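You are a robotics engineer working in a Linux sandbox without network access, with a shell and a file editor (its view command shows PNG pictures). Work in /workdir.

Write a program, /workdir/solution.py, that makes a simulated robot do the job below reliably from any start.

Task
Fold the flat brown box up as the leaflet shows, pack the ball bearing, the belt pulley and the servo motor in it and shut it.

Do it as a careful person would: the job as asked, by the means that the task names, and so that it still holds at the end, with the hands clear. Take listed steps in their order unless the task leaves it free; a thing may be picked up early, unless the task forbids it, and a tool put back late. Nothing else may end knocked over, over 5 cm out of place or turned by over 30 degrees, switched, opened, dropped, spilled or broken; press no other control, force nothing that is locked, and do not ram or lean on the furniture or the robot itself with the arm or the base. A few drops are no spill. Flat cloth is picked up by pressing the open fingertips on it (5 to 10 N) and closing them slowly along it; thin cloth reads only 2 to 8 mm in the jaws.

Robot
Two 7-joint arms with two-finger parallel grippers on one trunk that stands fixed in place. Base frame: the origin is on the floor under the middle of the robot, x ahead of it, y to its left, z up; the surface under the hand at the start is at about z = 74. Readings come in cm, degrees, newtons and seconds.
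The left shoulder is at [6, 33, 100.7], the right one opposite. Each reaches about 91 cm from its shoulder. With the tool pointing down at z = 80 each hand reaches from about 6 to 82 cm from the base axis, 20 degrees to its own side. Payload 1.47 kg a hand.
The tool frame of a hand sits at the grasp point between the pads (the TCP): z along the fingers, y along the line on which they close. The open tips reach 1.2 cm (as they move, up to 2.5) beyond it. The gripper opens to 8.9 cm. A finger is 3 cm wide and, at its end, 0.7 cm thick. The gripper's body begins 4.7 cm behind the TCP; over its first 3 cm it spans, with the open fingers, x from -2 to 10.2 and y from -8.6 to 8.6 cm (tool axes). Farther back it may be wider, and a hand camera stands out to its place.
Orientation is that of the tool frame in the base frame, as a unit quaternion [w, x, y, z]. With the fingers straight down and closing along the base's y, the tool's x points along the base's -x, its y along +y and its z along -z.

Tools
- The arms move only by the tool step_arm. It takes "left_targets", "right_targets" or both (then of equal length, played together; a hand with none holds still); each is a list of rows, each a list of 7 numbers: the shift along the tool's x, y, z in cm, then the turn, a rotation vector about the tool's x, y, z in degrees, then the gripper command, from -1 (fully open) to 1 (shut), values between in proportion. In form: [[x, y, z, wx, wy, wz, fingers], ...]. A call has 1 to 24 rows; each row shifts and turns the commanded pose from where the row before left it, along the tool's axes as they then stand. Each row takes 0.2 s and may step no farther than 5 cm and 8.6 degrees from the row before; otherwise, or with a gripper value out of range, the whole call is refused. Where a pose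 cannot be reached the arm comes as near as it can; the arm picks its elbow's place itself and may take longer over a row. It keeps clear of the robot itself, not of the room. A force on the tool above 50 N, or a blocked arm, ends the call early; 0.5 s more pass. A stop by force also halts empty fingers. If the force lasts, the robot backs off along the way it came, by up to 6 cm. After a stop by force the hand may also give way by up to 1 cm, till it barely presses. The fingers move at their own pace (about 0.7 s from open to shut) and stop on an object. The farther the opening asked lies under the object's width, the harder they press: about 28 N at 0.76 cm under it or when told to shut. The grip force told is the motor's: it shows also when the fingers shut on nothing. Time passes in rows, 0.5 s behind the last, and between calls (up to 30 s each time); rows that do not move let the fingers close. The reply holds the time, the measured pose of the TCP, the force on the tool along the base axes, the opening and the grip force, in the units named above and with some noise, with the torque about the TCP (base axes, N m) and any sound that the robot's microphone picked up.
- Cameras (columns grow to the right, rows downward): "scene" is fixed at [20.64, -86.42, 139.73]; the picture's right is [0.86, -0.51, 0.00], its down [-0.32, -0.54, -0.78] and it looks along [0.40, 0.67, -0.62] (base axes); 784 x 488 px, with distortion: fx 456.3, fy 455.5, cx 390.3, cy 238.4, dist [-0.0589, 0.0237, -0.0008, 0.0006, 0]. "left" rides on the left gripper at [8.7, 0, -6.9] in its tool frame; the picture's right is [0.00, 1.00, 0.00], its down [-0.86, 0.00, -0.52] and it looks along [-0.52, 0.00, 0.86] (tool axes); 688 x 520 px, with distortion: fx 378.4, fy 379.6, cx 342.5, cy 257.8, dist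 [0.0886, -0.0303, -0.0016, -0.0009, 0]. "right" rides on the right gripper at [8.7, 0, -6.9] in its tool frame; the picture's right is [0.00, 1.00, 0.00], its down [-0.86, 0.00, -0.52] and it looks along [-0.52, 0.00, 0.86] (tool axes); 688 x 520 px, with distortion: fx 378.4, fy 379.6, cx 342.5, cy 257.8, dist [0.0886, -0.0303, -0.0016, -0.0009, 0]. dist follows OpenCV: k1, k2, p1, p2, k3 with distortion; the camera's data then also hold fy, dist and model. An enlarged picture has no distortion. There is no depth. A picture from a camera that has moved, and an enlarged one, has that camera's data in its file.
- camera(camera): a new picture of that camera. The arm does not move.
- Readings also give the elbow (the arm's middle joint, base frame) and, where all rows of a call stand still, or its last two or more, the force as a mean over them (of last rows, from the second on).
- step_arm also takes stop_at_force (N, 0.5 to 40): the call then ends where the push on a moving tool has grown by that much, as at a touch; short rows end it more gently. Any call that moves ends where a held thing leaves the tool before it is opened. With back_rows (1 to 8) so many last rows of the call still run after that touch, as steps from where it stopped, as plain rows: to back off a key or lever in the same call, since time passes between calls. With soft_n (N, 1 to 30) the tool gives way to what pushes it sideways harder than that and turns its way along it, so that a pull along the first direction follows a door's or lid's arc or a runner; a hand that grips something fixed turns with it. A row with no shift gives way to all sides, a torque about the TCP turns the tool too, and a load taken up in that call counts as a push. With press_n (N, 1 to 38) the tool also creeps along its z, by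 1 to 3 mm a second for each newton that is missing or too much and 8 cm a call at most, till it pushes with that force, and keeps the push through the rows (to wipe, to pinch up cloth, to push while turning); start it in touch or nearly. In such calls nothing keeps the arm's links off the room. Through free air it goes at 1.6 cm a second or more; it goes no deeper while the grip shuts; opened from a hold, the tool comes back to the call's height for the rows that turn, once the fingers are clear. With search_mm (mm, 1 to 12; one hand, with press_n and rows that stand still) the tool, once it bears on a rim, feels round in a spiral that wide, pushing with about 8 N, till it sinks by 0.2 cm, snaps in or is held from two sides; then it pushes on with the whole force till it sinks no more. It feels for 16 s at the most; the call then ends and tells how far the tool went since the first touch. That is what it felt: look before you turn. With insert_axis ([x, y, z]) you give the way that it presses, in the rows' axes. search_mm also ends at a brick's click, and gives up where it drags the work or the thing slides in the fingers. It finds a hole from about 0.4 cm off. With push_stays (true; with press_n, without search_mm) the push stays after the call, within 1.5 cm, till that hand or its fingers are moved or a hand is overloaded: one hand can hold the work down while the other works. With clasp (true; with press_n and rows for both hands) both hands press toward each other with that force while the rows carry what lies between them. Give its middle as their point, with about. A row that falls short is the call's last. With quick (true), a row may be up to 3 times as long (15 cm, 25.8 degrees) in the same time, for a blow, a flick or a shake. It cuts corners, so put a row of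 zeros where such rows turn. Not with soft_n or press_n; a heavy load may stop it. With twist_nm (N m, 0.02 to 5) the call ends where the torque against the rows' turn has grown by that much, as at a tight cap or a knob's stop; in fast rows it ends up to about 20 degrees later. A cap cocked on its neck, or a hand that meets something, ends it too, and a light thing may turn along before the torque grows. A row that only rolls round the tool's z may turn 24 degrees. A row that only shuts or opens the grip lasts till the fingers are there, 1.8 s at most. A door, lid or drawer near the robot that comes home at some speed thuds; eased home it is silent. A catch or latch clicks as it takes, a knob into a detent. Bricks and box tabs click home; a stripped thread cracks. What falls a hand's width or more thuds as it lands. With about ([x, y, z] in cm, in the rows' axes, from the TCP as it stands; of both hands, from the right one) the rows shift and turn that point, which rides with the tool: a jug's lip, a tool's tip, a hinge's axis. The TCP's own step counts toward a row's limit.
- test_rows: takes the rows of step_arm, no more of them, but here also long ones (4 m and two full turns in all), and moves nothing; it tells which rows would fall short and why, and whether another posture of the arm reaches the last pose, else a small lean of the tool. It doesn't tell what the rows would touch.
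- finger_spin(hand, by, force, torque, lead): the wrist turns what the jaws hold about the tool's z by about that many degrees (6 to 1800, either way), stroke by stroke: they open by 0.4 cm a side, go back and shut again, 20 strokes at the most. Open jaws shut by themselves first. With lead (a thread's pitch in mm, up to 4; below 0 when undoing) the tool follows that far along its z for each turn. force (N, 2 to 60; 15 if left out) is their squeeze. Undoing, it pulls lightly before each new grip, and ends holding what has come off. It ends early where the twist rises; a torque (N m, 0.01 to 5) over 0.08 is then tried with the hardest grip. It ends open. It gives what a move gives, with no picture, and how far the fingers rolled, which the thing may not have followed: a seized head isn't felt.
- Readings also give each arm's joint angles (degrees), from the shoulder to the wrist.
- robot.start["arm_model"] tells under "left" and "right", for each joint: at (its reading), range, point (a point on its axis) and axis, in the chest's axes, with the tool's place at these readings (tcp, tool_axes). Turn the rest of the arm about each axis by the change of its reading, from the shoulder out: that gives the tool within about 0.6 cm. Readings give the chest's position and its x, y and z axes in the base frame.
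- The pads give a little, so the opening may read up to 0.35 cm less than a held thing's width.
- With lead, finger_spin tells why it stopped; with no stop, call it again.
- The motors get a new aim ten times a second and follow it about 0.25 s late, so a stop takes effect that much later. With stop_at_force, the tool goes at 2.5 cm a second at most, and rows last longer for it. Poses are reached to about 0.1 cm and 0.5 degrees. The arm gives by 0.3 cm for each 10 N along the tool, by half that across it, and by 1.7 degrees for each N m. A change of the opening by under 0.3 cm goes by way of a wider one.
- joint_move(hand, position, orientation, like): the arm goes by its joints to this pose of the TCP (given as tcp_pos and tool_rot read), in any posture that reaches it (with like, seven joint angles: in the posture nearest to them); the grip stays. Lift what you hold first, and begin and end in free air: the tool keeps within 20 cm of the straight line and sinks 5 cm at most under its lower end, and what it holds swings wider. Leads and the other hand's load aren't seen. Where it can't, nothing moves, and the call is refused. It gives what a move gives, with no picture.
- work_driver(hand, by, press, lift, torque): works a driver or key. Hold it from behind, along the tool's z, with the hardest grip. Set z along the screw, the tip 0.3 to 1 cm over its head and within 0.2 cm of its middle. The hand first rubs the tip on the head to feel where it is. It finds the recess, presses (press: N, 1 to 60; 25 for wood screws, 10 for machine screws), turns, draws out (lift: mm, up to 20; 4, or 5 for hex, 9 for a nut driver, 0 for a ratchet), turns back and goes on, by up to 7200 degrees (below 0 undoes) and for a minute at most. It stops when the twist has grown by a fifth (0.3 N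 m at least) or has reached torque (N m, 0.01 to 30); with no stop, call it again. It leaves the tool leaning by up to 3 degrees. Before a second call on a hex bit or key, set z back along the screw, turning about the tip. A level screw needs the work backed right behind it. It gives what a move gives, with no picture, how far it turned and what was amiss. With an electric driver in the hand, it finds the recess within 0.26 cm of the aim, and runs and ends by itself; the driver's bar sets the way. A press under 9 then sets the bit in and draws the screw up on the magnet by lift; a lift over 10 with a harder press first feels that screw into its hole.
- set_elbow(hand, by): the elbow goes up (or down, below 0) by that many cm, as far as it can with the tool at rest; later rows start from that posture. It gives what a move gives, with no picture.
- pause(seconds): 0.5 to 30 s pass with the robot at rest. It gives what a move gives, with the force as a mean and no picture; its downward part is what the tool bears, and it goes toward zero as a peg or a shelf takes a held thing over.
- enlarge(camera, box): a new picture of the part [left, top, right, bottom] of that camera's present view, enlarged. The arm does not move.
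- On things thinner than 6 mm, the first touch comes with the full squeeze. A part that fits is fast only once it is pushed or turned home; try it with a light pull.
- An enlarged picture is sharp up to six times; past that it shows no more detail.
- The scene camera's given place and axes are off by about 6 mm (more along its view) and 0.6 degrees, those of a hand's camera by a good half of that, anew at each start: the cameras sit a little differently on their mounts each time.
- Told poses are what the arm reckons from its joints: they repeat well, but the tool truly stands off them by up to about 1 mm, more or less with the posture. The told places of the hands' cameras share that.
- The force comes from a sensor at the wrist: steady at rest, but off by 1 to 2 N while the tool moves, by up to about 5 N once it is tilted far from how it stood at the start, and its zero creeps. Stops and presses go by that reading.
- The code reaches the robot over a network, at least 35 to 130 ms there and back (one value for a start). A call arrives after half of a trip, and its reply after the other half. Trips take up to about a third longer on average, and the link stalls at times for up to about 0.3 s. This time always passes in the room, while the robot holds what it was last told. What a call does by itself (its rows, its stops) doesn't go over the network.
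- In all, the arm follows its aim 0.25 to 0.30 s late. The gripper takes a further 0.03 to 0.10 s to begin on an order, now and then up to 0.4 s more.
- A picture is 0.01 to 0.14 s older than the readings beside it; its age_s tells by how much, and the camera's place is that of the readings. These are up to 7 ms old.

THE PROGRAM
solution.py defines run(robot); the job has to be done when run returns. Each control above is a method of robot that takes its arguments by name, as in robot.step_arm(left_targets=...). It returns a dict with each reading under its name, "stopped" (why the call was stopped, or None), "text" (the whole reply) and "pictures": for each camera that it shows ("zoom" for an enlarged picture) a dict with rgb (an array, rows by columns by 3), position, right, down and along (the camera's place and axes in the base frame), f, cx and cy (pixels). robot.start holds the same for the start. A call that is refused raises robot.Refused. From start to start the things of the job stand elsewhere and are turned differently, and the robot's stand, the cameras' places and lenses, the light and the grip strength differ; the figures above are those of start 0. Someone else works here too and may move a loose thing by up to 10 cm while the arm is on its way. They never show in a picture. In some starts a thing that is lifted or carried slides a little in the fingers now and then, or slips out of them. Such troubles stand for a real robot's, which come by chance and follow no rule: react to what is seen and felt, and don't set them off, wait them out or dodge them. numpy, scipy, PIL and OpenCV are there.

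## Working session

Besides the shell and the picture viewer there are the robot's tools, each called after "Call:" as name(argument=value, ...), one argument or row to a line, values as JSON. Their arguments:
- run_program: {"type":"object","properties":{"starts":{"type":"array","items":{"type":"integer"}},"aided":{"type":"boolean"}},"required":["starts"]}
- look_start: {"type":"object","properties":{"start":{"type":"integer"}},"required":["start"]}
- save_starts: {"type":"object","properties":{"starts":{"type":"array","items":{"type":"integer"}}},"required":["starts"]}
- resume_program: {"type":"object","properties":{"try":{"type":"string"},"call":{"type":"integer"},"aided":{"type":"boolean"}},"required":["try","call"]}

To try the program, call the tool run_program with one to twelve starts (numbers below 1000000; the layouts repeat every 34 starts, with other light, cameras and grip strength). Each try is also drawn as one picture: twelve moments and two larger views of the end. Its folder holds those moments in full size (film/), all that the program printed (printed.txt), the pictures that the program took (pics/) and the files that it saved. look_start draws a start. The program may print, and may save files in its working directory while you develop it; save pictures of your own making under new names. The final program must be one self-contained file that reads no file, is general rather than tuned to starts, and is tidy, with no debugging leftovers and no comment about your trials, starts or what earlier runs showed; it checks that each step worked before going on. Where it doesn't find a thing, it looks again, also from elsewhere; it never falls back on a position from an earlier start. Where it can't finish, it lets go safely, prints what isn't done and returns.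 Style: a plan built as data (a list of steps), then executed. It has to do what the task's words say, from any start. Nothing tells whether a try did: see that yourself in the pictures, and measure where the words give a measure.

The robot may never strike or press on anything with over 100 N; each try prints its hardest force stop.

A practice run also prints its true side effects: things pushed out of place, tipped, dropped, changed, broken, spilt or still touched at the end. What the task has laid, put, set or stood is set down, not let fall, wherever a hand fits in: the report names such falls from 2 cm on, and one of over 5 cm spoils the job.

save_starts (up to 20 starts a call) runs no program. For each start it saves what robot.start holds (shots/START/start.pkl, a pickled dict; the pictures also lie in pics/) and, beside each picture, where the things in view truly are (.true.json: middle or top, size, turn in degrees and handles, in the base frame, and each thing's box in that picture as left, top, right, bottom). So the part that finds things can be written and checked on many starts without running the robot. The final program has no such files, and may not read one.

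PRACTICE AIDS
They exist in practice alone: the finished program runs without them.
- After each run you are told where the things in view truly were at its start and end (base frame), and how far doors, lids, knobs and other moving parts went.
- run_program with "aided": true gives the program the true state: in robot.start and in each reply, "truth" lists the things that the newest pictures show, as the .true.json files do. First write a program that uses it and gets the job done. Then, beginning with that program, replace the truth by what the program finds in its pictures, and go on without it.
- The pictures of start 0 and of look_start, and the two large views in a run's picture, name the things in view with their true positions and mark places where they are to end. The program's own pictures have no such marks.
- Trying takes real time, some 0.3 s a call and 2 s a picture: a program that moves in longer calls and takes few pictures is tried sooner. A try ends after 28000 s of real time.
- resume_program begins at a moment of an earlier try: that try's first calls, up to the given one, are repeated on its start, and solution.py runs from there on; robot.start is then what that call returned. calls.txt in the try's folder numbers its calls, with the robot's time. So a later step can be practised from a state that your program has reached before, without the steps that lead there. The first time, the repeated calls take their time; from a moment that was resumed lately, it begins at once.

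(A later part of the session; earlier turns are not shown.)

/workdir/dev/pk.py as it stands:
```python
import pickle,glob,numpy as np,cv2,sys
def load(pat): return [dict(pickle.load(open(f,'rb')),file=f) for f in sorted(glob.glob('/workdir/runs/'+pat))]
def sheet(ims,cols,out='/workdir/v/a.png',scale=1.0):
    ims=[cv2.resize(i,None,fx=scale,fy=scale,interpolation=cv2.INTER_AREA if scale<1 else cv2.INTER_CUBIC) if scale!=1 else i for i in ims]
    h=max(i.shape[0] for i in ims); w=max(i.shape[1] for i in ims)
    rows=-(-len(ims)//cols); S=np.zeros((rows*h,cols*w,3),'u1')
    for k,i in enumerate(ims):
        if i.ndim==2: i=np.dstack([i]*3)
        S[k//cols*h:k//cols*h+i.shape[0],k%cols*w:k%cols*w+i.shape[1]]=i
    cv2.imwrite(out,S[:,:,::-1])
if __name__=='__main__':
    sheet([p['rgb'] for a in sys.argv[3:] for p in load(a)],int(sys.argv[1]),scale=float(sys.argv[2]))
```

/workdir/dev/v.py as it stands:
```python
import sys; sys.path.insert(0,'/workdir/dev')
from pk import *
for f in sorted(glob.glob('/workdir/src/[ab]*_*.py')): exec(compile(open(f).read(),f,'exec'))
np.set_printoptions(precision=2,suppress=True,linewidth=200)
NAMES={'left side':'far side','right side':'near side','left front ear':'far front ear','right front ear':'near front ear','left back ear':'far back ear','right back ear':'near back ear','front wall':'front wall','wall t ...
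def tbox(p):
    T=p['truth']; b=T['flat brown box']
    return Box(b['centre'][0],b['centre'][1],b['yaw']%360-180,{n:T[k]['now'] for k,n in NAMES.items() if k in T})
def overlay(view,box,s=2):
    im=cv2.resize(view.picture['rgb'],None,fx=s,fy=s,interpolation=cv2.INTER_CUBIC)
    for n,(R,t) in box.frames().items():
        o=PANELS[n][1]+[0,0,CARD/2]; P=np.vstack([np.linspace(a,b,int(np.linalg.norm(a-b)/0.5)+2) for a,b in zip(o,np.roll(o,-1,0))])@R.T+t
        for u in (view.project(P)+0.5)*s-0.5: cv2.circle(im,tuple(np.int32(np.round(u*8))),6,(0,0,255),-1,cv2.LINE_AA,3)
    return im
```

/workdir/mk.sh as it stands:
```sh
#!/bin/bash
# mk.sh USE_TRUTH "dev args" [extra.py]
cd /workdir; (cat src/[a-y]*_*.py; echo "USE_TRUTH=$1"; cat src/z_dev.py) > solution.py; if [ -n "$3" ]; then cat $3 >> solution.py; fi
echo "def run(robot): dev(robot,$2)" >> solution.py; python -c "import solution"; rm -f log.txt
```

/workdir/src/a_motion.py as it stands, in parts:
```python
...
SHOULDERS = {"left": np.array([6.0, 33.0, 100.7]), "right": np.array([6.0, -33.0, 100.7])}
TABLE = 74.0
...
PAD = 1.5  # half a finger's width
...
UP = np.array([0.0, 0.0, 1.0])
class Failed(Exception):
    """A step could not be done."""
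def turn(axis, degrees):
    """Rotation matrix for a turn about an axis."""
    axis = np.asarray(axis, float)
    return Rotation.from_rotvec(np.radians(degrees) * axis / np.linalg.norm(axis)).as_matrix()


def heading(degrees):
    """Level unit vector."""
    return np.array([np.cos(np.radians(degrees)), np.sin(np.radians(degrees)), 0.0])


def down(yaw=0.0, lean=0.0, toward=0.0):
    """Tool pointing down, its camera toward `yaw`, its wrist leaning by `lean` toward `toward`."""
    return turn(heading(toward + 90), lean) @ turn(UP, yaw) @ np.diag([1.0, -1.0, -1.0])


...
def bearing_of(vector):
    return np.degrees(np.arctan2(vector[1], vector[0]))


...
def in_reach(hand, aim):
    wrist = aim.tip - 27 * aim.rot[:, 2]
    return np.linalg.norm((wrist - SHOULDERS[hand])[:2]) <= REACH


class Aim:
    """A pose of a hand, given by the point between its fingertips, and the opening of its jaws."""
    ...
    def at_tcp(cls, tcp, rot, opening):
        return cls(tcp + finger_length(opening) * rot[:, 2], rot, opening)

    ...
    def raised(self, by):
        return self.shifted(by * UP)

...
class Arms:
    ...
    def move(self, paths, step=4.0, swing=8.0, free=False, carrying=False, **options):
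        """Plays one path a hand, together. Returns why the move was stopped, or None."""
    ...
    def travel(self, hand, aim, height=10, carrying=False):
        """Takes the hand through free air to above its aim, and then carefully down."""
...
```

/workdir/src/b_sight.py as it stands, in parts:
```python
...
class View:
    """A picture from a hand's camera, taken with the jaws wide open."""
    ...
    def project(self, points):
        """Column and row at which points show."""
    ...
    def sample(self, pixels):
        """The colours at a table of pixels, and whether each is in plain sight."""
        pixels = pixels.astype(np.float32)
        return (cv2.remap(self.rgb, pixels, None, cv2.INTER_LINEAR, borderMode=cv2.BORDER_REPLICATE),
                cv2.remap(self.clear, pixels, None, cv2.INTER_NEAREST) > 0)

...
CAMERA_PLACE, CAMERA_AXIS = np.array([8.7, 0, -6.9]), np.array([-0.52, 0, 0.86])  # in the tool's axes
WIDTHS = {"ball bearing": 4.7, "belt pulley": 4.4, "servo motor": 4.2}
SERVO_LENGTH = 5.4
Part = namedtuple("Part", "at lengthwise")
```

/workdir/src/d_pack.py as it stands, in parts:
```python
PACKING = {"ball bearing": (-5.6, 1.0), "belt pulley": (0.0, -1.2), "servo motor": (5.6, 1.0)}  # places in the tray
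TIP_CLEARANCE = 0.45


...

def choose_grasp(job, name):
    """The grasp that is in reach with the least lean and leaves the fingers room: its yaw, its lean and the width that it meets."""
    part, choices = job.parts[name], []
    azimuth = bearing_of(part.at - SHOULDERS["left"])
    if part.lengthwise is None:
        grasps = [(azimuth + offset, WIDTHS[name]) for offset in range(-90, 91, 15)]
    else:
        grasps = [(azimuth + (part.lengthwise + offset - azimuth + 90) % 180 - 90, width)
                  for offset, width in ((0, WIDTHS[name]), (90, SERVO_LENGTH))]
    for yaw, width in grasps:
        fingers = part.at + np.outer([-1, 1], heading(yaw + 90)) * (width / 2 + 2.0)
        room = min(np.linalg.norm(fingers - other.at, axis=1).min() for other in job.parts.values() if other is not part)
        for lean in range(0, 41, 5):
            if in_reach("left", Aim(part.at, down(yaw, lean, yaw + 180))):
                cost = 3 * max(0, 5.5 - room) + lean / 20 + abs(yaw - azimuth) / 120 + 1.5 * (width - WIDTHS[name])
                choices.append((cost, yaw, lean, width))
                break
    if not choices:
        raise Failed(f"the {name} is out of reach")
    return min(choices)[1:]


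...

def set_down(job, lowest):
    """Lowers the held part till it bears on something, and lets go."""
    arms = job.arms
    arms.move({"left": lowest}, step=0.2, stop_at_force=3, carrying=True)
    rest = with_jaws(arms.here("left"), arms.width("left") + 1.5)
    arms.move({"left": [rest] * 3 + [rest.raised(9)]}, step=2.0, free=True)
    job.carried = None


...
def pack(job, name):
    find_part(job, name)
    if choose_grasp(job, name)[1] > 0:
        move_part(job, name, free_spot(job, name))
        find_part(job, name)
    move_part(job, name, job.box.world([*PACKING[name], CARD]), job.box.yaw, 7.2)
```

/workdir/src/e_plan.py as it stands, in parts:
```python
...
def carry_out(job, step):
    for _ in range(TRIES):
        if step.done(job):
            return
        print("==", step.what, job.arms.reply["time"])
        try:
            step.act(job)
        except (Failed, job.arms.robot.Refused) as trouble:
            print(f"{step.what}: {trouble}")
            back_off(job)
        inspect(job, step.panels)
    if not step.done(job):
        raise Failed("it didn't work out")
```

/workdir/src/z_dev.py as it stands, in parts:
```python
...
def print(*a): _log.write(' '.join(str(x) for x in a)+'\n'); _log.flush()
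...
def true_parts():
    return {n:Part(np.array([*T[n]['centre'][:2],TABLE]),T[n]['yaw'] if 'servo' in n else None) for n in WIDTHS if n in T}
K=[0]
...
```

```bash
cd /workdir; cat runs/051*/log.txt | cut -c1-220; tail -22 runs/051*/calls.txt | cut -c1-200; python dev/pk.py 3 0.7 '051*/0[3-8]*.pkl'
```

```text
  1 mv L[-34.35 30.23 23.94] w8.89 R[-17.87 -5.31 28.42] w8.89 box[0.0 0.0 0.1]0/0 
  2 jm R[-8.87 1.03 37.44] w8.89 
  4 jm L[-30.08 46.33 37.47] w8.89 
  6 jm L[-12.63 32.52 37.51] w8.89 
edge 43.0 [ 63.7 -32.7  74. ] -25.0
== move the parts out of the way 11.8
  8 mv L[-28.25 27.42 11.50] w8.89 
 10 mv L[-27.40 27.33 10.05] w7.49 
 11 touch L[-27.24 27.28 0.99] w7.49 
 12 mv L[-27.32 27.35 0.36] w4.55/27N 
 13 mv L[-31.95 37.24 4.09] w4.55/28N  bearing[50.5 14.6 78.6]/0
 14 touch L[-31.88 37.13 2.43] w4.55/28N  bearing[50.5 14.5 77.0]/0
 15 touch L[-31.83 37.14 0.38] w4.55/28N  bearing[50.6 14.5 74.9]/0
 16 mv L[-31.91 37.17 9.64] w6.01 
 17 mv L[-21.13 37.21 11.44] w8.89 
 19 mv L[-20.05 37.28 9.95] w7.20 
 20 touch L[-20.00 37.20 0.95] w7.20 
 21 mv L[-19.92 37.25 0.55] w4.39/28N 
 22 mv L[-16.64 44.32 4.03] w4.39/28N  pulley[67.3 14.6 78.4]/1
 23 touch L[-16.43 44.37 2.41] w4.39/28N  pulley[67.5 14.5 76.8]/1
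 24 touch L[-16.57 44.38 0.55] w4.39/28N  pulley[67.4 14.6 75.0]/0
 25 mv L[-16.48 44.42 9.81] w5.88 
 26 mv L[-5.95 33.71 11.36] w8.89 
 28 mv L[-4.49 33.77 10.00] w8.19 
 29 touch L[-4.60 33.72 1.56] w8.19 
 30 mv L[-4.34 33.72 0.90] w5.41/28N 
 31 mv L[-24.34 42.11 3.83]  motor[63.4 9.7 74.9]/0 STOP stopped in row 7 (left hand): the held thing left the tool
move the parts out of the way: the left hand didn't get where it should (stopped in row 7 (left hand): the held thing left the tool; the commanded pose is now the measured one)
 32 mv L[-24.39 42.15 20.07] 
 33 mv R[-8.94 1.04 37.46] w8.89 
 34 mv L[-42.60 44.85 23.93] w8.89 
 35 mv R[-1.39 -4.37 25.48] w8.89 
FAILED 0 move the parts out of the way it didn't work out
END  {'ball bearing': '[-31.8 37.2 0.9]', 'belt pulley': '[-16.7 44.4 0.9]', 'servo motor': '[-18.2 38.3 0.9]'}
15 29.1 s step_arm
16 31.6 s step_arm
17 34.0 s step_arm
18 34.1 s camera
19 35.9 s step_arm
20 40.1 s step_arm
21 41.7 s step_arm
22 43.1 s step_arm
23 44.4 s step_arm
24 47.3 s step_arm
25 49.9 s step_arm
26 51.6 s step_arm
27 51.8 s camera
28 53.1 s step_arm
29 57.1 s step_arm
30 58.8 s step_arm
31 61.2 s step_arm
32 65.9 s step_arm
33 67.3 s step_arm
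34 69.4 s step_arm
35 71.0 s step_arm
36 71.2 s camera
```

View /workdir/v/a.png

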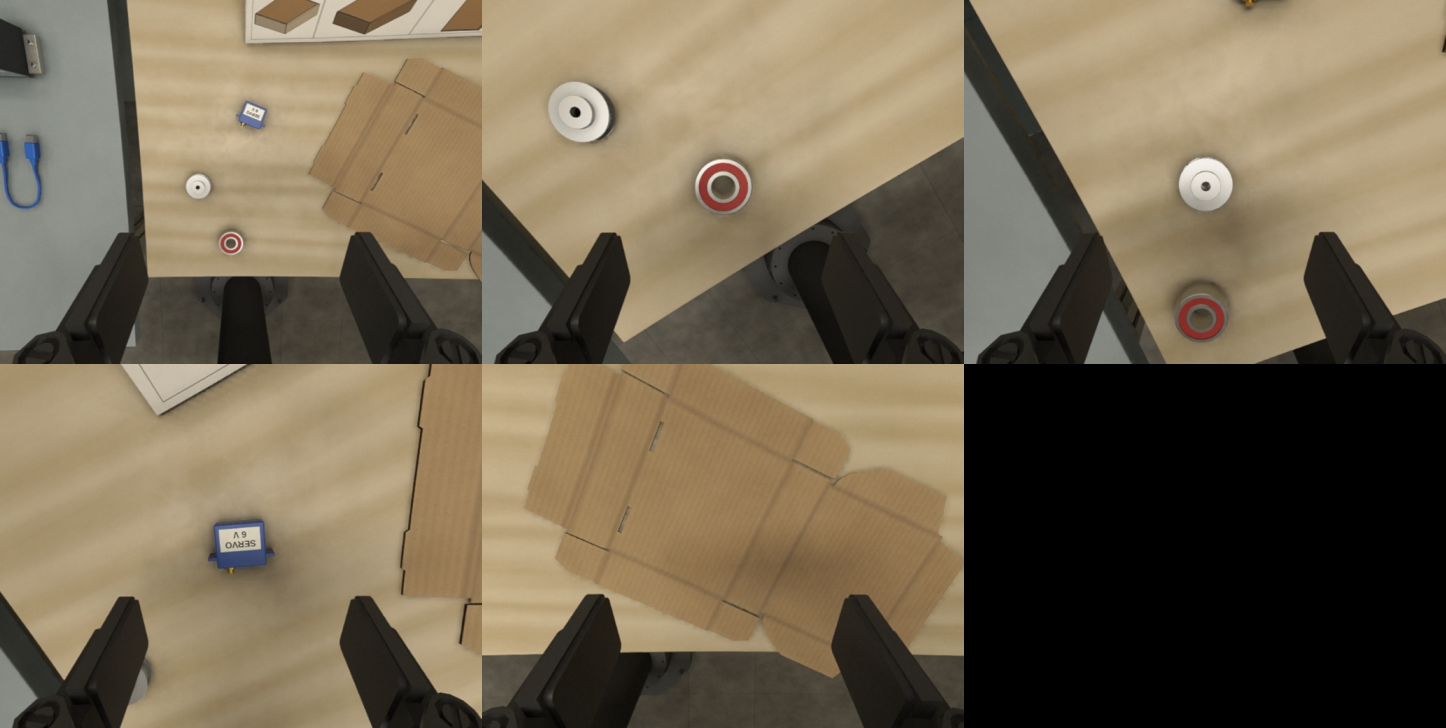

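```bash
cd /workdir; python - <<'E'
exec(open('/workdir/dev/v.py').read())
ims=[]
for pat,n,z in (('051*/06*','servo motor',1.9),('051*/03*','servo motor',1.9),('051*/05*','belt pulley',1.3),('051*/04*','ball bearing',1.8)):
    p=load(pat)[0]; v=View(p,np.zeros(6)); t=p['truth'][n]; print(t)
    g=np.arange(-3.5,3.5,0.02); X,Y=np.meshgrid(g,-g); P=np.stack([X,Y,0*X],-1)@turn(UP,t['yaw']).T+[*t['centre'][:2],74+z]
    im=np.uint8(v.sample(v.project(P))[0]).copy()
    for k in range(-3,4): im[175+50*k,::4]=255; im[::4,175+50*k]=255
    ims.append(im)
sheet(ims,4)
E
```

```text
{'name': 'servo motor', 'centre': [73.6, -0.1, 74.9], 'size': [5.4, 4.2, 1.9], 'yaw': 69.0, 'tilt': 0, 'foot_top_z': [74.0, 75.9]}
{'name': 'servo motor', 'centre': [73.6, -0.1, 74.9], 'size': [5.4, 4.2, 1.9], 'yaw': 69.0, 'tilt': 0, 'foot_top_z': [74.0, 75.9]}
{'name': 'belt pulley', 'centre': [61.3, 9.5, 74.9], 'size': [4.4, 4.4, 1.9], 'yaw': -146.0, 'tilt': 0, 'foot_top_z': [74.0, 75.9]}
{'name': 'ball bearing', 'centre': [50.5, 3.6, 74.9], 'size': [4.7, 4.7, 1.8], 'yaw': -140.0, 'tilt': 0, 'foot_top_z': [74.0, 75.8]}
```

View /workdir/v/a.png

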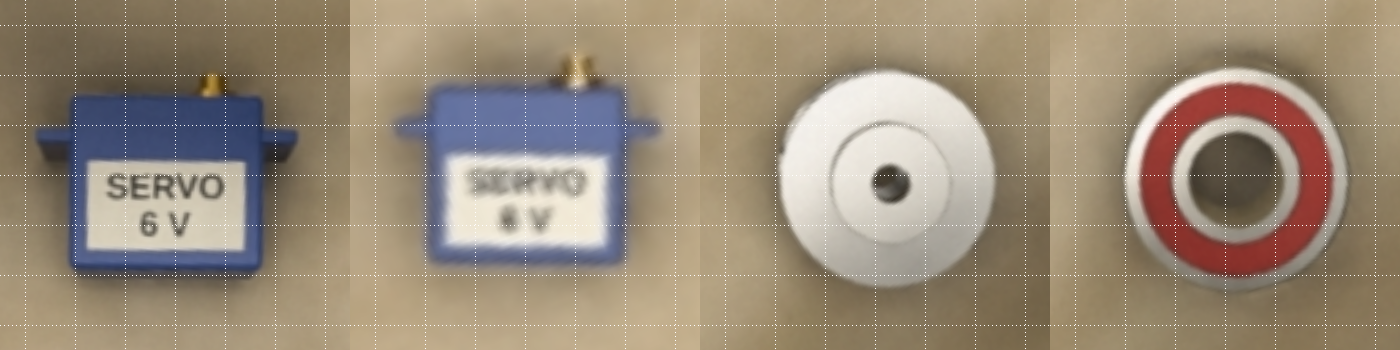

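```bash
cd /workdir; python - <<'E'
s=open('src/d_pack.py').read()
a=s.index('def choose_grasp'); b=s.index('def set_down')
s=s[:a]+'''class Grasp(namedtuple("Grasp", "yaw lean width offset")):
    """The left hand's hold on a part: `offset` leads from the part's middle to the pads, in axes that turn with the hand."""

    def aim(self, at, opening):
        slant = np.sin(np.radians(self.lean))
        tip = at + turn(UP, self.yaw) @ (self.offset + [1.2 * slant, 0, TIP_CLEARANCE + PAD * slant])
        return with_jaws(Aim(tip, down(self.yaw, self.lean, self.yaw + 180), self.width), opening)


def with_jaws(aim, opening):
    return Aim.at_tcp(aim.tcp, aim.rot, opening)


def choose_grasp(job, name):
    """The grasp that is in reach with the least lean and leaves the fingers most room."""
    part, choices = job.parts[name], []
    azimuth = bearing_of(part.at - SHOULDERS["left"])
    for direction, point, width in GRIPS[name]:
        yaw = azimuth + (part.yaw + direction - azimuth + 90) % 180 - 90
        leaning = (Grasp(yaw, lean, width, turn(UP, part.yaw - yaw) @ [*point, 0]) for lean in range(0, 41, 5))
        grasp = next((grasp for grasp in leaning if in_reach("left", grasp.aim(part.at, 0))), None)
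        if grasp:
            fingers = grasp.aim(part.at, 0).tip + np.outer([-1, 1], heading(yaw + 90)) * (READY / 2 + 0.6)
            room = min(np.linalg.norm(fingers - other.at, axis=1).min() for other in job.parts.values() if other is not part)
            choices.append((3 * max(0, 5.5 - room) + grasp.lean / 10 + abs(yaw - azimuth) / 120, grasp))
    if not choices:
        raise Failed(f"the {name} is out of reach")
    return min(choices, key=lambda choice: choice[0])[1]


def move_part(job, name, spot, yaw=None, height=3.5):
    """Picks a part up, carries it over at a height and sets it down gently."""
    arms, part, grasp = job.arms, job.parts[name], choose_grasp(job, name)
    arms.travel("left", grasp.aim(part.at, READY))
    arms.move({"left": [grasp.aim(part.at, 0)] * 5})
    if abs(arms.width("left") - grasp.width) > 0.8:
        raise Failed(f"the {name} isn't between the jaws")
    job.carried = name
    goal = (grasp if yaw is None else grasp._replace(yaw=yaw)).aim(spot, 0)
    arms.travel("left", goal.raised(2.0), height, carrying=True)
    if arms.width("left") < grasp.width - 1.0:
        raise Failed(f"the {name} slipped out")
    set_down(job, goal.raised(-0.8))
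    job.parts[name] = part._replace(at=np.array([*spot[:2], TABLE]))


'''+s[b:]
s=s.replace('TIP_CLEARANCE = 0.45\n','''# Ways to grip each part: the heading of the pads and their middle, in the part's own axes, and the width that they meet.
GRIPS = {"ball bearing": [(direction, (0, 0), 4.7) for direction in range(0, 180, 15)],
         "belt pulley": [(direction, (0, 0), 4.4) for direction in range(0, 180, 15)],
         "servo motor": [(90, (0, -1.4), 4.0), (0, (-1.2, -0.25), 3.6)]}
READY = 7.4  # opening of the jaws on the way down to a part
TIP_CLEARANCE = 0.3
''')
s=s.replace('choose_grasp(job, name)[1] > 0','choose_grasp(job, name).lean > 0').replace('job.box.yaw, 7.2)','job.box.yaw, 7.5)')
open('src/d_pack.py','w').write(s)
s=open('src/b_sight.py').read()
s=s.replace('''WIDTHS = {"ball bearing": 4.7, "belt pulley": 4.4, "servo motor": 4.2}
SERVO_LENGTH = 5.4
Part = namedtuple("Part", "at lengthwise")''','Part = namedtuple("Part", "at yaw")')
open('src/b_sight.py','w').write(s)
s=open('src/z_dev.py').read().replace('WIDTHS','GRIPS').replace("T[n]['yaw'] if 'servo' in n else None","T[n]['yaw']")
open('src/z_dev.py','w').write(s)
E
./mk.sh 1 ""; cat > lg <<'E'
#!/bin/bash
# lg [pattern] : condensed log of a run
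if [ -n "$1" ]; then d=$(ls -d /workdir/runs/$1*/ | tail -1); else d=$(ls -d /workdir/runs/*/ | tail -1); fi; echo $d
cat $d/log.txt | grep -v '^ *[0-9]* \(mv\|touch\|jm\) [LR]\[[^]]*\]\( w[0-9.]*\)\? *$' | sed 's/stopped in row/row/' | cut -c1-200
E
```

```text
(no output)
```

Call:
run_program(
  starts=[26],
  aided=true,
)

```text
start 26: the program ran to its end; ended at 91 s after 46 calls; force stops 0; side effects: none; picture: runs/052_start26/film.png
truly, at the start (base frame, cm): flat brown box middle [63.7, -32.7, 74.1], turned 155.0 degrees; ball bearing middle [50.5, 3.6, 74.9], turned -140.0 degrees; flat brown box inside top [63.7, -32.9, 74.3], turned 155.0 degrees; belt pulley middle [61.3, 9.5, 74.9], turned -146.0 degrees; servo motor middle [73.6, -0.1, 74.9], turned 69.0 degrees; flat brown box right side middle [52.1, -27.3, 74.1], turned to 0.0 degrees (shut 90.0, open 0.0); flat brown box right back ear middle [47.4, -37.5, 74.1], turned to 0.0 degrees (shut 90.0, open 0.0); flat brown box right front ear middle [56.9, -17.1, 74.1], turned to -0.0 degrees (shut 90.0, open 0.0); flat brown box right lid wing middle [43.6, -48.1, 74.1], turned to 0.0 degrees (shut 90.0, open 0.0); flat brown box back wall middle [59.0, -43.0, 74.1], turned to -0.0 degrees (shut 90.0, open 0.0); flat brown box front wall middle [68.5, -22.5, 74.1], turned to -0.0 degrees (shut 90.0, open 0.0); flat brown box lid middle [54.4, -52.8, 74.1], turned to 0.0 degrees (shut 90.0, open 0.0); flat brown box wall top middle [69.8, -19.8, 74.1], turned to -0.0 degrees (shut 90.0, open 0.0); flat brown box inner wall middle [71.1, -17.1, 74.1], turned to -0.0 degrees (shut 90.0, open 0.0); flat brown box left side middle [75.4, -38.2, 74.1], turned to 0.0 degrees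 (shut 90.0, open 0.0); flat brown box left back ear middle [70.6, -48.3, 74.1], turned to 0.0 degrees (shut 90.0, open 0.0)
truly, at the end (base frame, cm): flat brown box middle [58.0, -22.9, 74.1], turned 152.0 degrees; ball bearing middle [50.6, 14.5, 74.9], turned -140.0 degrees; flat brown box inside top [57.9, -23.0, 74.3], turned 152.0 degrees; belt pulley middle [67.4, 14.5, 74.9], turned -146.0 degrees; servo motor middle [59.5, 16.1, 74.9], turned 69.0 degrees; flat brown box back wall middle [52.6, -32.9, 74.2], turned to 0.0 degrees (shut 90.0, open 0.0); flat brown box right side middle [46.7, -16.8, 74.2], turned to 0.1 degrees (shut 90.0, open 0.0); flat brown box right back ear middle [41.4, -26.7, 74.2], turned to 0.1 degrees (shut 90.0, open 0.0); flat brown box left side middle [69.3, -29.0, 74.2], turned to 0.2 degrees (shut 90.0, open 0.0); flat brown box left back ear middle [63.9, -38.9, 74.2], turned to 0.1 degrees (shut 90.0, open 0.0); flat brown box lid middle [47.5, -42.4, 74.2], turned to -0.0 degrees (shut 90.0, open 0.0); flat brown box front wall middle [63.4, -12.9, 74.2], turned to 0.0 degrees (shut 90.0, open 0.0); flat brown box right lid wing middle [37.0, -37.1, 74.2], turned to 0.0 degrees (shut 90.0, open 0.0); flat brown box right front ear middle [52.1, -6.9, 74.2], turned to 0.1 degrees (shut 90.0, open 0.0); flat brown box wall top middle [64.8, -10.3, 74.2], turned to 0.0 degrees (shut 90.0, open 0.0); flat brown box left lid wing middle [57.7, -48.3, 74.2], turned to 0.0 degrees (shut 90.0, open 0.0)
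truly, parts that move: flat brown box right side turns from 90 (shut) to 0 (open) degrees: 0 at the start, 0 to 0.1 on the way, 0.1 at the end; flat brown box right back ear turns from 90 (shut) to 0 (open) degrees: 0 at the start, 0 to 0.1 on the way, 0.1 at the end; flat brown box right front ear turns from 90 (shut) to 0 (open) degrees: -0 at the start, -0 to 0.1 on the way, 0.1 at the end; flat brown box right lid wing turns from 90 (shut) to 0 (open) degrees: 0 at the start, 0 to 0 on the way, 0 at the end; flat brown box back wall turns from 90 (shut) to 0 (open) degrees: -0 at the start, -0 to -0 on the way, 0 at the end; flat brown box front wall turns from 90 (shut) to 0 (open) degrees: -0 at the start, -0 to -0 on the way, 0 at the end; flat brown box lid turns from 90 (shut) to 0 (open) degrees: 0 at the start, 0 to 0 on the way, -0 at the end; flat brown box wall top turns from 90 (shut) to 0 (open) degrees: -0 at the start, -0 to -0 on the way, 0 at the end
```

```bash
cd /workdir; sed -i 's/    for _ in range(TRIES):/    for _ in range(1 if step.panels else 3):/' src/e_plan.py; ./mk.sh 1 ""; ./lg | tail -12
```

```text
 24 touch L[-16.53 44.36 0.31] w4.39/28N  pulley[67.4 14.5 75.0]/0
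 30 mv L[-2.95 33.89 0.83] w4.00/28N 
 31 mv L[-22.59 42.56 3.60] w4.00/28N  motor[59.4 16.2 77.7]/0
 32 touch L[-22.60 42.53 2.73] w4.00/28N  motor[59.4 16.1 76.8]/0
 33 touch L[-22.52 42.49 0.83] w4.00/27N  motor[59.5 16.1 75.0]/0
== draw the blank within reach 70.9
 40 touch R[3.58 -8.84 0.75] box[0.1 0.0 0.1]0/0 
 41 press R[3.63 -8.83 0.71]F[-2.0 -0.1 6.8] 
 42 press R[-13.82 0.49 0.73]F[3.9 -1.0 7.7] box[-9.3 6.5 0.1]-3/0 
 44 mv L[-32.00 39.30 24.02] w8.89 box[1.3 0.9 0.1]-3/0 
FAILED 1 draw the blank within reach it didn't work out
END  {'ball bearing': '[-24.1 29.5 0.9]', 'belt pulley': '[-9.3 37.4 0.9]', 'servo motor': '[-17.0 35.1 0.9]'}
```

Call:
run_program(
  starts=[26,3],
  aided=true,
)

```text
start 26: the program ran to its end; ended at 662 s after 282 calls; force stops 0; side effects: none; picture: runs/053_start26/film.png
truly, at the start (base frame, cm): flat brown box middle [63.7, -32.7, 74.1], turned 155.0 degrees; ball bearing middle [50.5, 3.6, 74.9], turned -140.0 degrees; flat brown box inside top [63.7, -32.9, 74.3], turned 155.0 degrees; belt pulley middle [61.3, 9.5, 74.9], turned -146.0 degrees; servo motor middle [73.6, -0.1, 74.9], turned 69.0 degrees; flat brown box right side middle [52.1, -27.3, 74.1], turned to 0.0 degrees (shut 90.0, open 0.0); flat brown box right back ear middle [47.4, -37.5, 74.1], turned to 0.0 degrees (shut 90.0, open 0.0); flat brown box right front ear middle [56.9, -17.1, 74.1], turned to -0.0 degrees (shut 90.0, open 0.0); flat brown box right lid wing middle [43.6, -48.1, 74.1], turned to 0.0 degrees (shut 90.0, open 0.0); flat brown box back wall middle [59.0, -43.0, 74.1], turned to -0.0 degrees (shut 90.0, open 0.0); flat brown box front wall middle [68.5, -22.5, 74.1], turned to -0.0 degrees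 (shut 90.0, open 0.0); flat brown box lid middle [54.4, -52.8, 74.1], turned to 0.0 degrees (shut 90.0, open 0.0); flat brown box wall top middle [69.8, -19.8, 74.1], turned to -0.0 degrees (shut 90.0, open 0.0); flat brown box inner wall middle [71.1, -17.1, 74.1], turned to -0.0 degrees (shut 90.0, open 0.0); flat brown box left side middle [75.4, -38.2, 74.1], turned to 0.0 degrees (shut 90.0, open 0.0); flat brown box left back ear middle [70.6, -48.3, 74.1], turned to 0.0 degrees (shut 90.0, open 0.0)
truly, at the end (base frame, cm): flat brown box middle [51.2, -4.9, 74.1], turned 178.0 degrees; ball bearing middle [50.6, 14.5, 74.9], turned -140.0 degrees; flat brown box inside top [51.1, -5.1, 74.3], turned 178.0 degrees; belt pulley middle [67.4, 14.6, 74.9], turned -146.0 degrees; servo motor middle [59.5, 16.1, 74.9], turned 69.0 degrees; flat brown box right back ear middle [43.6, -13.5, 76.9], turned to 81.1 degrees (shut 90.0, open 0.0); flat brown box wall top middle [51.4, 3.4, 79.5], turned to 79.5 degrees (shut 90.0, open 0.0); flat brown box right side middle [40.9, -4.6, 76.8], turned to 88.6 degrees (shut 90.0, open 0.0); flat brown box left back ear middle [58.2, -13.9, 76.9], turned to 81.1 degrees (shut 90.0, open 0.0); flat brown box back wall middle [50.8, -16.0, 75.2], turned to 24.4 degrees (shut 90.0, open 0.0); flat brown box lid middle [50.5, -25.9, 79.7], turned to 0.2 degrees (shut 90.0, open 0.0); flat brown box left lid wing middle [60.2, -25.6, 81.7], turned to 90.5 degrees (shut 90.0, open 0.0); flat brown box inner wall middle [51.4, 3.0, 77.0], turned to 99.6 degrees (shut 90.0, open 0.0); flat brown box left side middle [61.4, -5.3, 76.8], turned to 88.6 degrees (shut 90.0, open 0.0); flat brown box front wall middle [51.4, 3.7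, 76.8], turned to 89.6 degrees (shut 90.0, open 0.0); flat brown box right front ear middle [44.1, 3.6, 76.9], turned to 89.9 degrees (shut 90.0, open 0.0)
truly, parts that move: flat brown box right side turns from 90 (shut) to 0 (open) degrees: 0 at the start, 0 to 142.9 on the way, 88.6 at the end; flat brown box right back ear turns from 90 (shut) to 0 (open) degrees: 0 at the start, -16.4 to 152 on the way, 81.1 at the end; flat brown box right front ear turns from 90 (shut) to 0 (open) degrees: -0 at the start, -16.4 to 150.5 on the way, 89.9 at the end; flat brown box right lid wing turns from 90 (shut) to 0 (open) degrees: 0 at the start, -3.3 to 0 on the way, -1.2 at the end; flat brown box back wall turns from 90 (shut) to 0 (open) degrees: -0 at the start, -0.4 to 27.7 on the way, 24.4 at the end; flat brown box front wall turns from 90 (shut) to 0 (open) degrees: -0 at the start, -0.1 to 90.5 on the way, 89.6 at the end; flat brown box lid turns from 90 (shut) to 0 (open) degrees: 0 at the start, -0.1 to 10.1 on the way, 0.2 at the end; flat brown box wall top turns from 90 (shut) to 0 (open) degrees: -0 at the start, -0 to 98.3 on the way, 79.5 at the end

start 3: the program ran to its end; ended at 41 s after 22 calls; force stops 0; side effects: none; picture: runs/053_start3/film.png
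truly, at the start (base frame, cm): flat brown box middle [48.8, 6.3, 74.1], turned 140.0 degrees; ball bearing middle [71.7, 21.0, 74.9], turned -12.0 degrees; flat brown box inside top [48.7, 6.2, 74.3], turned 140.0 degrees; belt pulley middle [46.1, 30.3, 74.9], turned -75.0 degrees; servo motor middle [38.4, 26.1, 74.9], turned -154.0 degrees; flat brown box lid middle [34.7, -10.7, 74.1], turned to -0.0 degrees (shut 90.0, open 0.0); flat brown box back wall middle [41.6, -2.4, 74.1], turned to -0.0 degrees (shut 90.0, open 0.0); flat brown box left lid wing middle [43.6, -18.5, 74.1], turned to 0.0 degrees (shut 90.0, open 0.0); flat brown box right front ear middle [46.2, 23.2, 74.1], turned to 0.0 degrees (shut 90.0, open 0.0); flat brown box left back ear middle [51.5, -10.5, 74.1], turned to 0.0 degrees (shut 90.0, open 0.0); flat brown box right lid wing middle [25.5, -3.5, 74.1], turned to 0.0 degrees (shut 90.0, open 0.0); flat brown box right back ear middle [31.8, 5.8, 74.1], turned to 0.0 degrees (shut 90.0, open 0.0); flat brown box lid flap middle [28.1, -18.7, 74.1], turned to 0.0 degrees (shut 90.0, open 0.0); flat brown box right side middle [39.0, 14.5, 74.1], turned to 0.0 degrees (shut 90.0, open 0.0); flat brown box left side middle [58.7, -1.8, 74.1], turned to -0.0 degrees (shut 90.0, open 0.0); flat brown box front wall middle [56.1, 15.1, 74.1], turned to -0.0 degrees (shut 90.0, open 0.0)
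truly, at the end (base frame, cm): flat brown box middle [48.8, 6.3, 74.1], turned 140.0 degrees; ball bearing middle [71.7, 21.0, 74.9], turned -12.0 degrees; flat brown box inside top [48.7, 6.2, 74.3], turned 140.0 degrees; belt pulley middle [62.6, 29.0, 74.9], turned -75.0 degrees; servo motor middle [38.4, 26.1, 74.9], turned -154.0 degrees; flat brown box right side middle [39.0, 14.5, 74.1], turned to 0.0 degrees (shut 90.0, open 0.0); flat brown box right front ear middle [46.2, 23.2, 74.1], turned to 0.0 degrees (shut 90.0, open 0.0); flat brown box front wall middle [56.1, 15.1, 74.1], turned to -0.0 degrees (shut 90.0, open 0.0); flat brown box wall top middle [58.0, 17.4, 74.1], turned to -0.0 degrees (shut 90.0, open 0.0); flat brown box right back ear middle [31.8, 5.8, 74.1], turned to 0.0 degrees (shut 90.0, open 0.0); flat brown box back wall middle [41.6, -2.4, 74.1], turned to -0.0 degrees (shut 90.0, open 0.0); flat brown box inner wall middle [59.9, 19.6, 74.1], turned to -0.0 degrees (shut 90.0, open 0.0); flat brown box left side middle [58.7, -1.8, 74.1], turned to -0.0 degrees (shut 90.0, open 0.0); flat brown box left front ear middle [65.9, 6.8, 74.1], turned to -0.0 degrees (shut 90.0, open 0.0); flat brown box left back ear middle [51.5, -10.5, 74.1], turned to 0.0 degrees (shut 90.0, open 0.0); flat brown box right lid wing middle [25.5, -3.5, 74.1], turned to 0.0 degrees (shut 90.0, open 0.0)
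truly, parts that move: flat brown box lid turns from 90 (shut) to 0 (open) degrees: -0 at the start, -0 to -0 on the way, -0 at the end; flat brown box back wall turns from 90 (shut) to 0 (open) degrees: -0 at the start, -0 to -0 on the way, -0 at the end; flat brown box left lid wing turns from 90 (shut) to 0 (open) degrees: 0 at the start, 0 to 0 on the way, 0 at the end; flat brown box right front ear turns from 90 (shut) to 0 (open) degrees: 0 at the start, 0 to 0 on the way, 0 at the end; flat brown box left back ear turns from 90 (shut) to 0 (open) degrees: 0 at the start, 0 to 0 on the way, 0 at the end; flat brown box right lid wing turns from 90 (shut) to 0 (open) degrees: 0 at the start, 0 to 0 on the way, 0 at the end; flat brown box right back ear turns from 90 (shut) to 0 (open) degrees: 0 at the start, 0 to 0 on the way, 0 at the end; flat brown box lid flap turns from 90 (shut) to 0 (open) degrees: 0 at the start, 0 to 0 on the way, 0 at the end
```

```bash
cd /workdir; ./lg 053_start3 | tail -14; ./lg 053_start26 | sed -n '/draw the blank/,$p' | grep -v 'F\[' | cut -c1-170; ./lg 053_start26 | tail -32
```

```text
  1 mv L[-21.83 8.64 33.11] w8.88 R[0.80 -17.01 31.77] w8.88 box[0.0 0.0 0.1]0/0 
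edge 32.5 [48.8  6.3 74. ] -40.0
== move the parts out of the way 10.8
 12 mv L[-17.47 16.73 0.29] w4.24/26N 
 13 mv L[-4.18 26.17 3.54] w4.24/27N  pulley[62.4 29.0 78.2]/0
 14 touch L[-4.11 26.16 2.28] w4.24/27N  pulley[62.5 29.0 76.9]/1
 15 touch L[-3.99 26.24 0.30] w4.24/26N  pulley[62.6 29.0 75.0]/0
== draw the blank within reach 35.6
 20 mv L[-7.69 2.46 14.85]F[-8.5 23.5 0.4] R[-1.09 -4.57 24.96]F[8.7 -22.7 -0.3] w8.68  !left hand out of reach, approached as far as the arm can: row 7 (row 7: the arm would meet the other arm; short
draw the blank within reach: a hand can't reach where it should
 21 mv R[-1.06 -4.57 24.98]F[9.1 -23.2 -0.5] w8.68 
 22 mv L[-7.93 2.40 17.40]F[-8.0 27.0 -9.4] w8.88 R[-1.10 -4.31 25.95]F[8.4 -26.6 9.3] w8.88  !left hand out of reach, approached as far as the arm can: row 6 (row 6: the arm would meet the other arm;
FAILED 1 draw the blank within reach a hand can't reach where it should
END  {'ball bearing': '[8.1 26.0 0.9]', 'belt pulley': '[-4.0 26.3 0.9]', 'servo motor': '[-20.7 8.5 0.9]'}
== draw the blank within reach 74.1
 43 mv R[-14.13 0.46 10.28] box[-9.8 6.6 0.1]-3/0 
 44 mv L[-32.08 39.31 23.97] w8.89 box[0.8 1.0 0.1]-3/0 
== draw the blank within reach 93.5
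 47 mv R[3.11 -7.92 10.08] box[0.0 0.0 0.1]0/0 
 52 mv R[-11.91 -3.28 10.33] box[-8.7 3.5 0.2]-1/0 
 53 mv L[-25.92 33.75 23.98] w8.89 box[0.2 0.8 0.2]-1/0 
== fold up the near side 112.2
 56 mv R[-17.75 -0.07 9.95] box[0.0 0.0 0.2]0/0 
 60 touch L[1.00 2.46 0.41] box[0.0 0.0 0.1]0/0 
 66 touch R[-16.98 -0.00 0.21] box[-0.2 0.1 0.1]0/0 
 73 mv R[-18.02 -0.02 0.21] Sn=16
 75 mv R[-14.10 -5.00 10.76] Sn=73 Efn=-4 Ebn=-4
 76 mv L[-0.21 2.55 7.84] box[-0.9 0.3 0.2]1/0 Sn=72
== slide the blank to the work place 173.3
 80 mv R[-10.40 -3.06 9.97] w4.99 box[0.0 0.0 0.2]0/0 
 84 mv R[-10.58 -3.01 12.56] w4.00 box[-0.2 0.0 0.1]0/0 Sn=73
== calibrate 193.3
 88 mv R[0.31 -1.33 25.45] w8.84 box[0.0 0.0 0.1]0/0 
== fold up the far side 206.0
 99 touch L[-1.46 2.50 0.42] box[0.0 -0.1 0.1]0/0 
112 mv R[18.14 0.01 0.25] Sf=18
114 mv R[14.12 -5.03 10.73] Sf=71 Eff=-1 Ebf=-1
== turn the ears in 261.0
119 mv R[5.02 -13.94 12.04] box[0.0 0.0 0.1]0/0 
122 touch L[-2.91 12.54 0.47] box[0.0 0.0 0.2]0/0 
126 mv R[10.53 12.59 3.69] w0.31/24N Sf=84 Eff=0
127 mv R[8.56 4.68 3.89] w0.29/25N Sf=85 Eff=152
128 mv R[7.09 9.06 12.46] w2.00 Sf=72 Eff=80
131 mv R[10.50 -12.52 3.78] w0.29/24N Sf=85 Ebf=0
133 mv R[7.06 -8.99 12.48] w2.00 box[0.0 0.0 0.2]0/0 Sf=72 Ebf=80
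135 touch R[-10.41 -12.43 3.76] w4.99 Ebf=79
138 mv R[-7.05 -8.97 12.48] w2.00 box[-0.2 -0.2 0.2]0/0 Sn=73 Ebn=80
141 touch R[1.98 -5.01 0.49] box[-0.2 -0.2 0.1]0/0 
148 mv L[-7.04 9.05 12.42] w2.00 Sn=73 Efn=79
149 mv R[1.76 -5.07 11.84] box[-0.2 -0.1 0.1]-1/0 
== lift the front 363.0
153 mv L[-0.10 20.89 10.06] box[0.0 0.0 0.1]0/0 
170 mv L[0.03 22.31 0.26] WT=14 IW=4
== roll the front wall over the ears and lock it 407.4
175 mv R[10.95 -2.07 9.97] w4.99 box[0.0 0.0 0.1]0/0 
177 mv R[10.11 -1.99 2.33] w0.29/25N box[-0.1 0.1 0.1]0/0 Sf=90
179 touch L[-4.97 21.99 0.31] box[-0.1 0.1 0.1]0/0 Sf=90
189 mv L[-5.53 8.30 0.51] w0.91/22N box[0.1 0.0 0.2]0/0 Sn=88 Efn=90 WT=71 IW=109
190 mv L[-5.49 8.25 7.33] box[0.0 -0.1 0.2]0/0 Sn=89 WT=79 IW=100
192 mv L[-5.55 8.24 13.66] box[0.0 -0.1 0.2]0/0 
193 mv R[10.36 -2.27 11.49] w2.99 box[0.0 -0.1 0.1]0/0 
== slide the tray to the left 461.3
197 mv R[10.11 -3.01 10.02] w4.97 box[0.0 0.0 0.1]0/0 
199 mv R[10.15 -3.02 3.50] w0.29/25N box[-0.1 0.1 0.2]0/0 
200 mv R[10.35 9.04 3.51] w0.29/25N box[-0.0 11.5 0.2]3/0 
201 mv R[10.09 -3.09 12.58] w4.00 box[-0.1 0.0 0.2]0/0 
== raise the back wall and fold the lid's wings and flap 480.5
205 mv L[-0.18 11.03 10.00] box[0.0 0.0 0.2]0/0 
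223 mv L[-0.05 9.84 3.31] box[0.4 -1.3 4.2]-1/28 
224 mv L[-0.05 -18.52 16.06] Sf=89 Sn=89 Ebf=82 Ebn=82 BW=28
233 touch R[16.38 -21.50 0.60] BW=27
243 mv R[16.93 -21.56 0.28] Wf=17
245 mv R[13.54 -25.92 9.67] Wf=91
253 touch R[0.01 -36.67 0.17] FL=1
260 mv R[0.01 -37.74 0.24] FL=14
262 mv R[-0.07 -33.82 10.15] FL=54
272 touch R[-15.64 -21.53 0.13] Wn=-1
raise the back wall and fold the lid's wings and flap: a wing or the flap didn't come up
277 mv R[-16.71 -21.33 20.01] box[0.4 -1.3 4.1]-1/27 Wf=90
278 mv L[-0.56 -18.46 17.60] box[0.3 0.1 0.1]-2/0 Ebf=81 Ebn=81 BW=24
FAILED 10 raise the back wall and fold the lid's wings and flap it didn't work out
END Sf=89 Sn=89 Eff=90 Efn=90 Ebf=81 Ebn=81 FW=90 WT=80 IW=100 BW=24 Wf=90 Wn=-1 FL=54 {'ball bearing': '[-1.3 19.4 0.9]', 'belt pulley': '[15.5 20.1 0.9]', 'servo motor'
231 press L[-0.02 -18.50 0.39]F[-6.5 4.8 23.1] 
233 touch R[16.38 -21.50 0.60] BW=27
237 mv R[15.81 -21.47 0.03]F[10.4 0.7 1.0] 
238 mv R[15.78 -21.50 0.06]F[14.3 1.0 -0.3] 
239 mv R[15.70 -21.58 0.77]F[14.4 0.0 -1.0] Wf=9
240 mv R[15.51 -21.63 1.45]F[15.2 -0.2 -1.1] box[0.5 -1.3 4.2]-1/28 Wf=18
241 mv R[15.11 -21.61 2.33]F[14.3 -0.4 2.1] Wf=31
242 mv R[14.63 -21.63 3.04]F[14.0 -1.2 5.3] Wf=42
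243 mv R[16.93 -21.56 0.28] Wf=17
244 mv L[-0.07 -18.56 0.37]F[-5.5 2.5 21.5] R[8.22 -25.75 0.68]F[-4.0 -0.5 13.1] box[0.5 -1.3 4.1]-1/27 Wf=172
245 mv R[13.54 -25.92 9.67] Wf=91
248 press L[-0.02 -18.59 0.39]F[-2.4 7.7 22.8] 
253 touch R[0.01 -36.67 0.17] FL=1
254 mv R[0.02 -36.67 0.07]F[-2.1 -8.7 3.5] FL=0
255 mv R[0.01 -36.66 0.09]F[-2.0 -15.4 2.5] 
256 mv R[0.00 -36.62 0.60]F[-0.7 -16.0 -0.8] FL=7
257 mv R[0.04 -36.48 1.26]F[0.2 -17.6 -0.3] FL=16
258 mv R[0.04 -36.21 2.04]F[-1.7 -18.8 3.5] FL=26
259 mv R[0.07 -35.76 2.79]F[-3.9 -18.4 7.7] FL=37
260 mv R[0.01 -37.74 0.24] FL=14
261 mv R[0.08 -31.23 3.38]F[0.0 -3.4 1.9] FL=108
262 mv R[-0.07 -33.82 10.15] FL=54
263 mv L[0.01 -18.63 0.39]F[-1.0 6.1 21.1] R[-14.95 -34.92 10.02] 
267 press L[-0.01 -18.65 0.41]F[6.5 -3.9 20.1] WT=80
272 touch R[-15.64 -21.53 0.13] Wn=-1
273 mv R[-15.61 -21.52 0.08]F[-8.6 -0.1 0.4] Wn=-3
274 mv R[-14.68 -21.54 0.28]F[-1.7 0.1 -0.1] Wn=-1
raise the back wall and fold the lid's wings and flap: a wing or the flap didn't come up
277 mv R[-16.71 -21.33 20.01] box[0.4 -1.3 4.1]-1/27 Wf=90
278 mv L[-0.56 -18.46 17.60] box[0.3 0.1 0.1]-2/0 Ebf=81 Ebn=81 BW=24
FAILED 10 raise the back wall and fold the lid's wings and flap it didn't work out
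END Sf=89 Sn=89 Eff=90 Efn=90 Ebf=81 Ebn=81 FW=90 WT=80 IW=100 BW=24 Wf=90 Wn=-1 FL=54 {'ball bearing': '[-1.3 19.4 0.9]', 'belt pulley': '[15.5 20.1 0.9]', 'servo motor': '[7.6 21.3 0.9]'}
```

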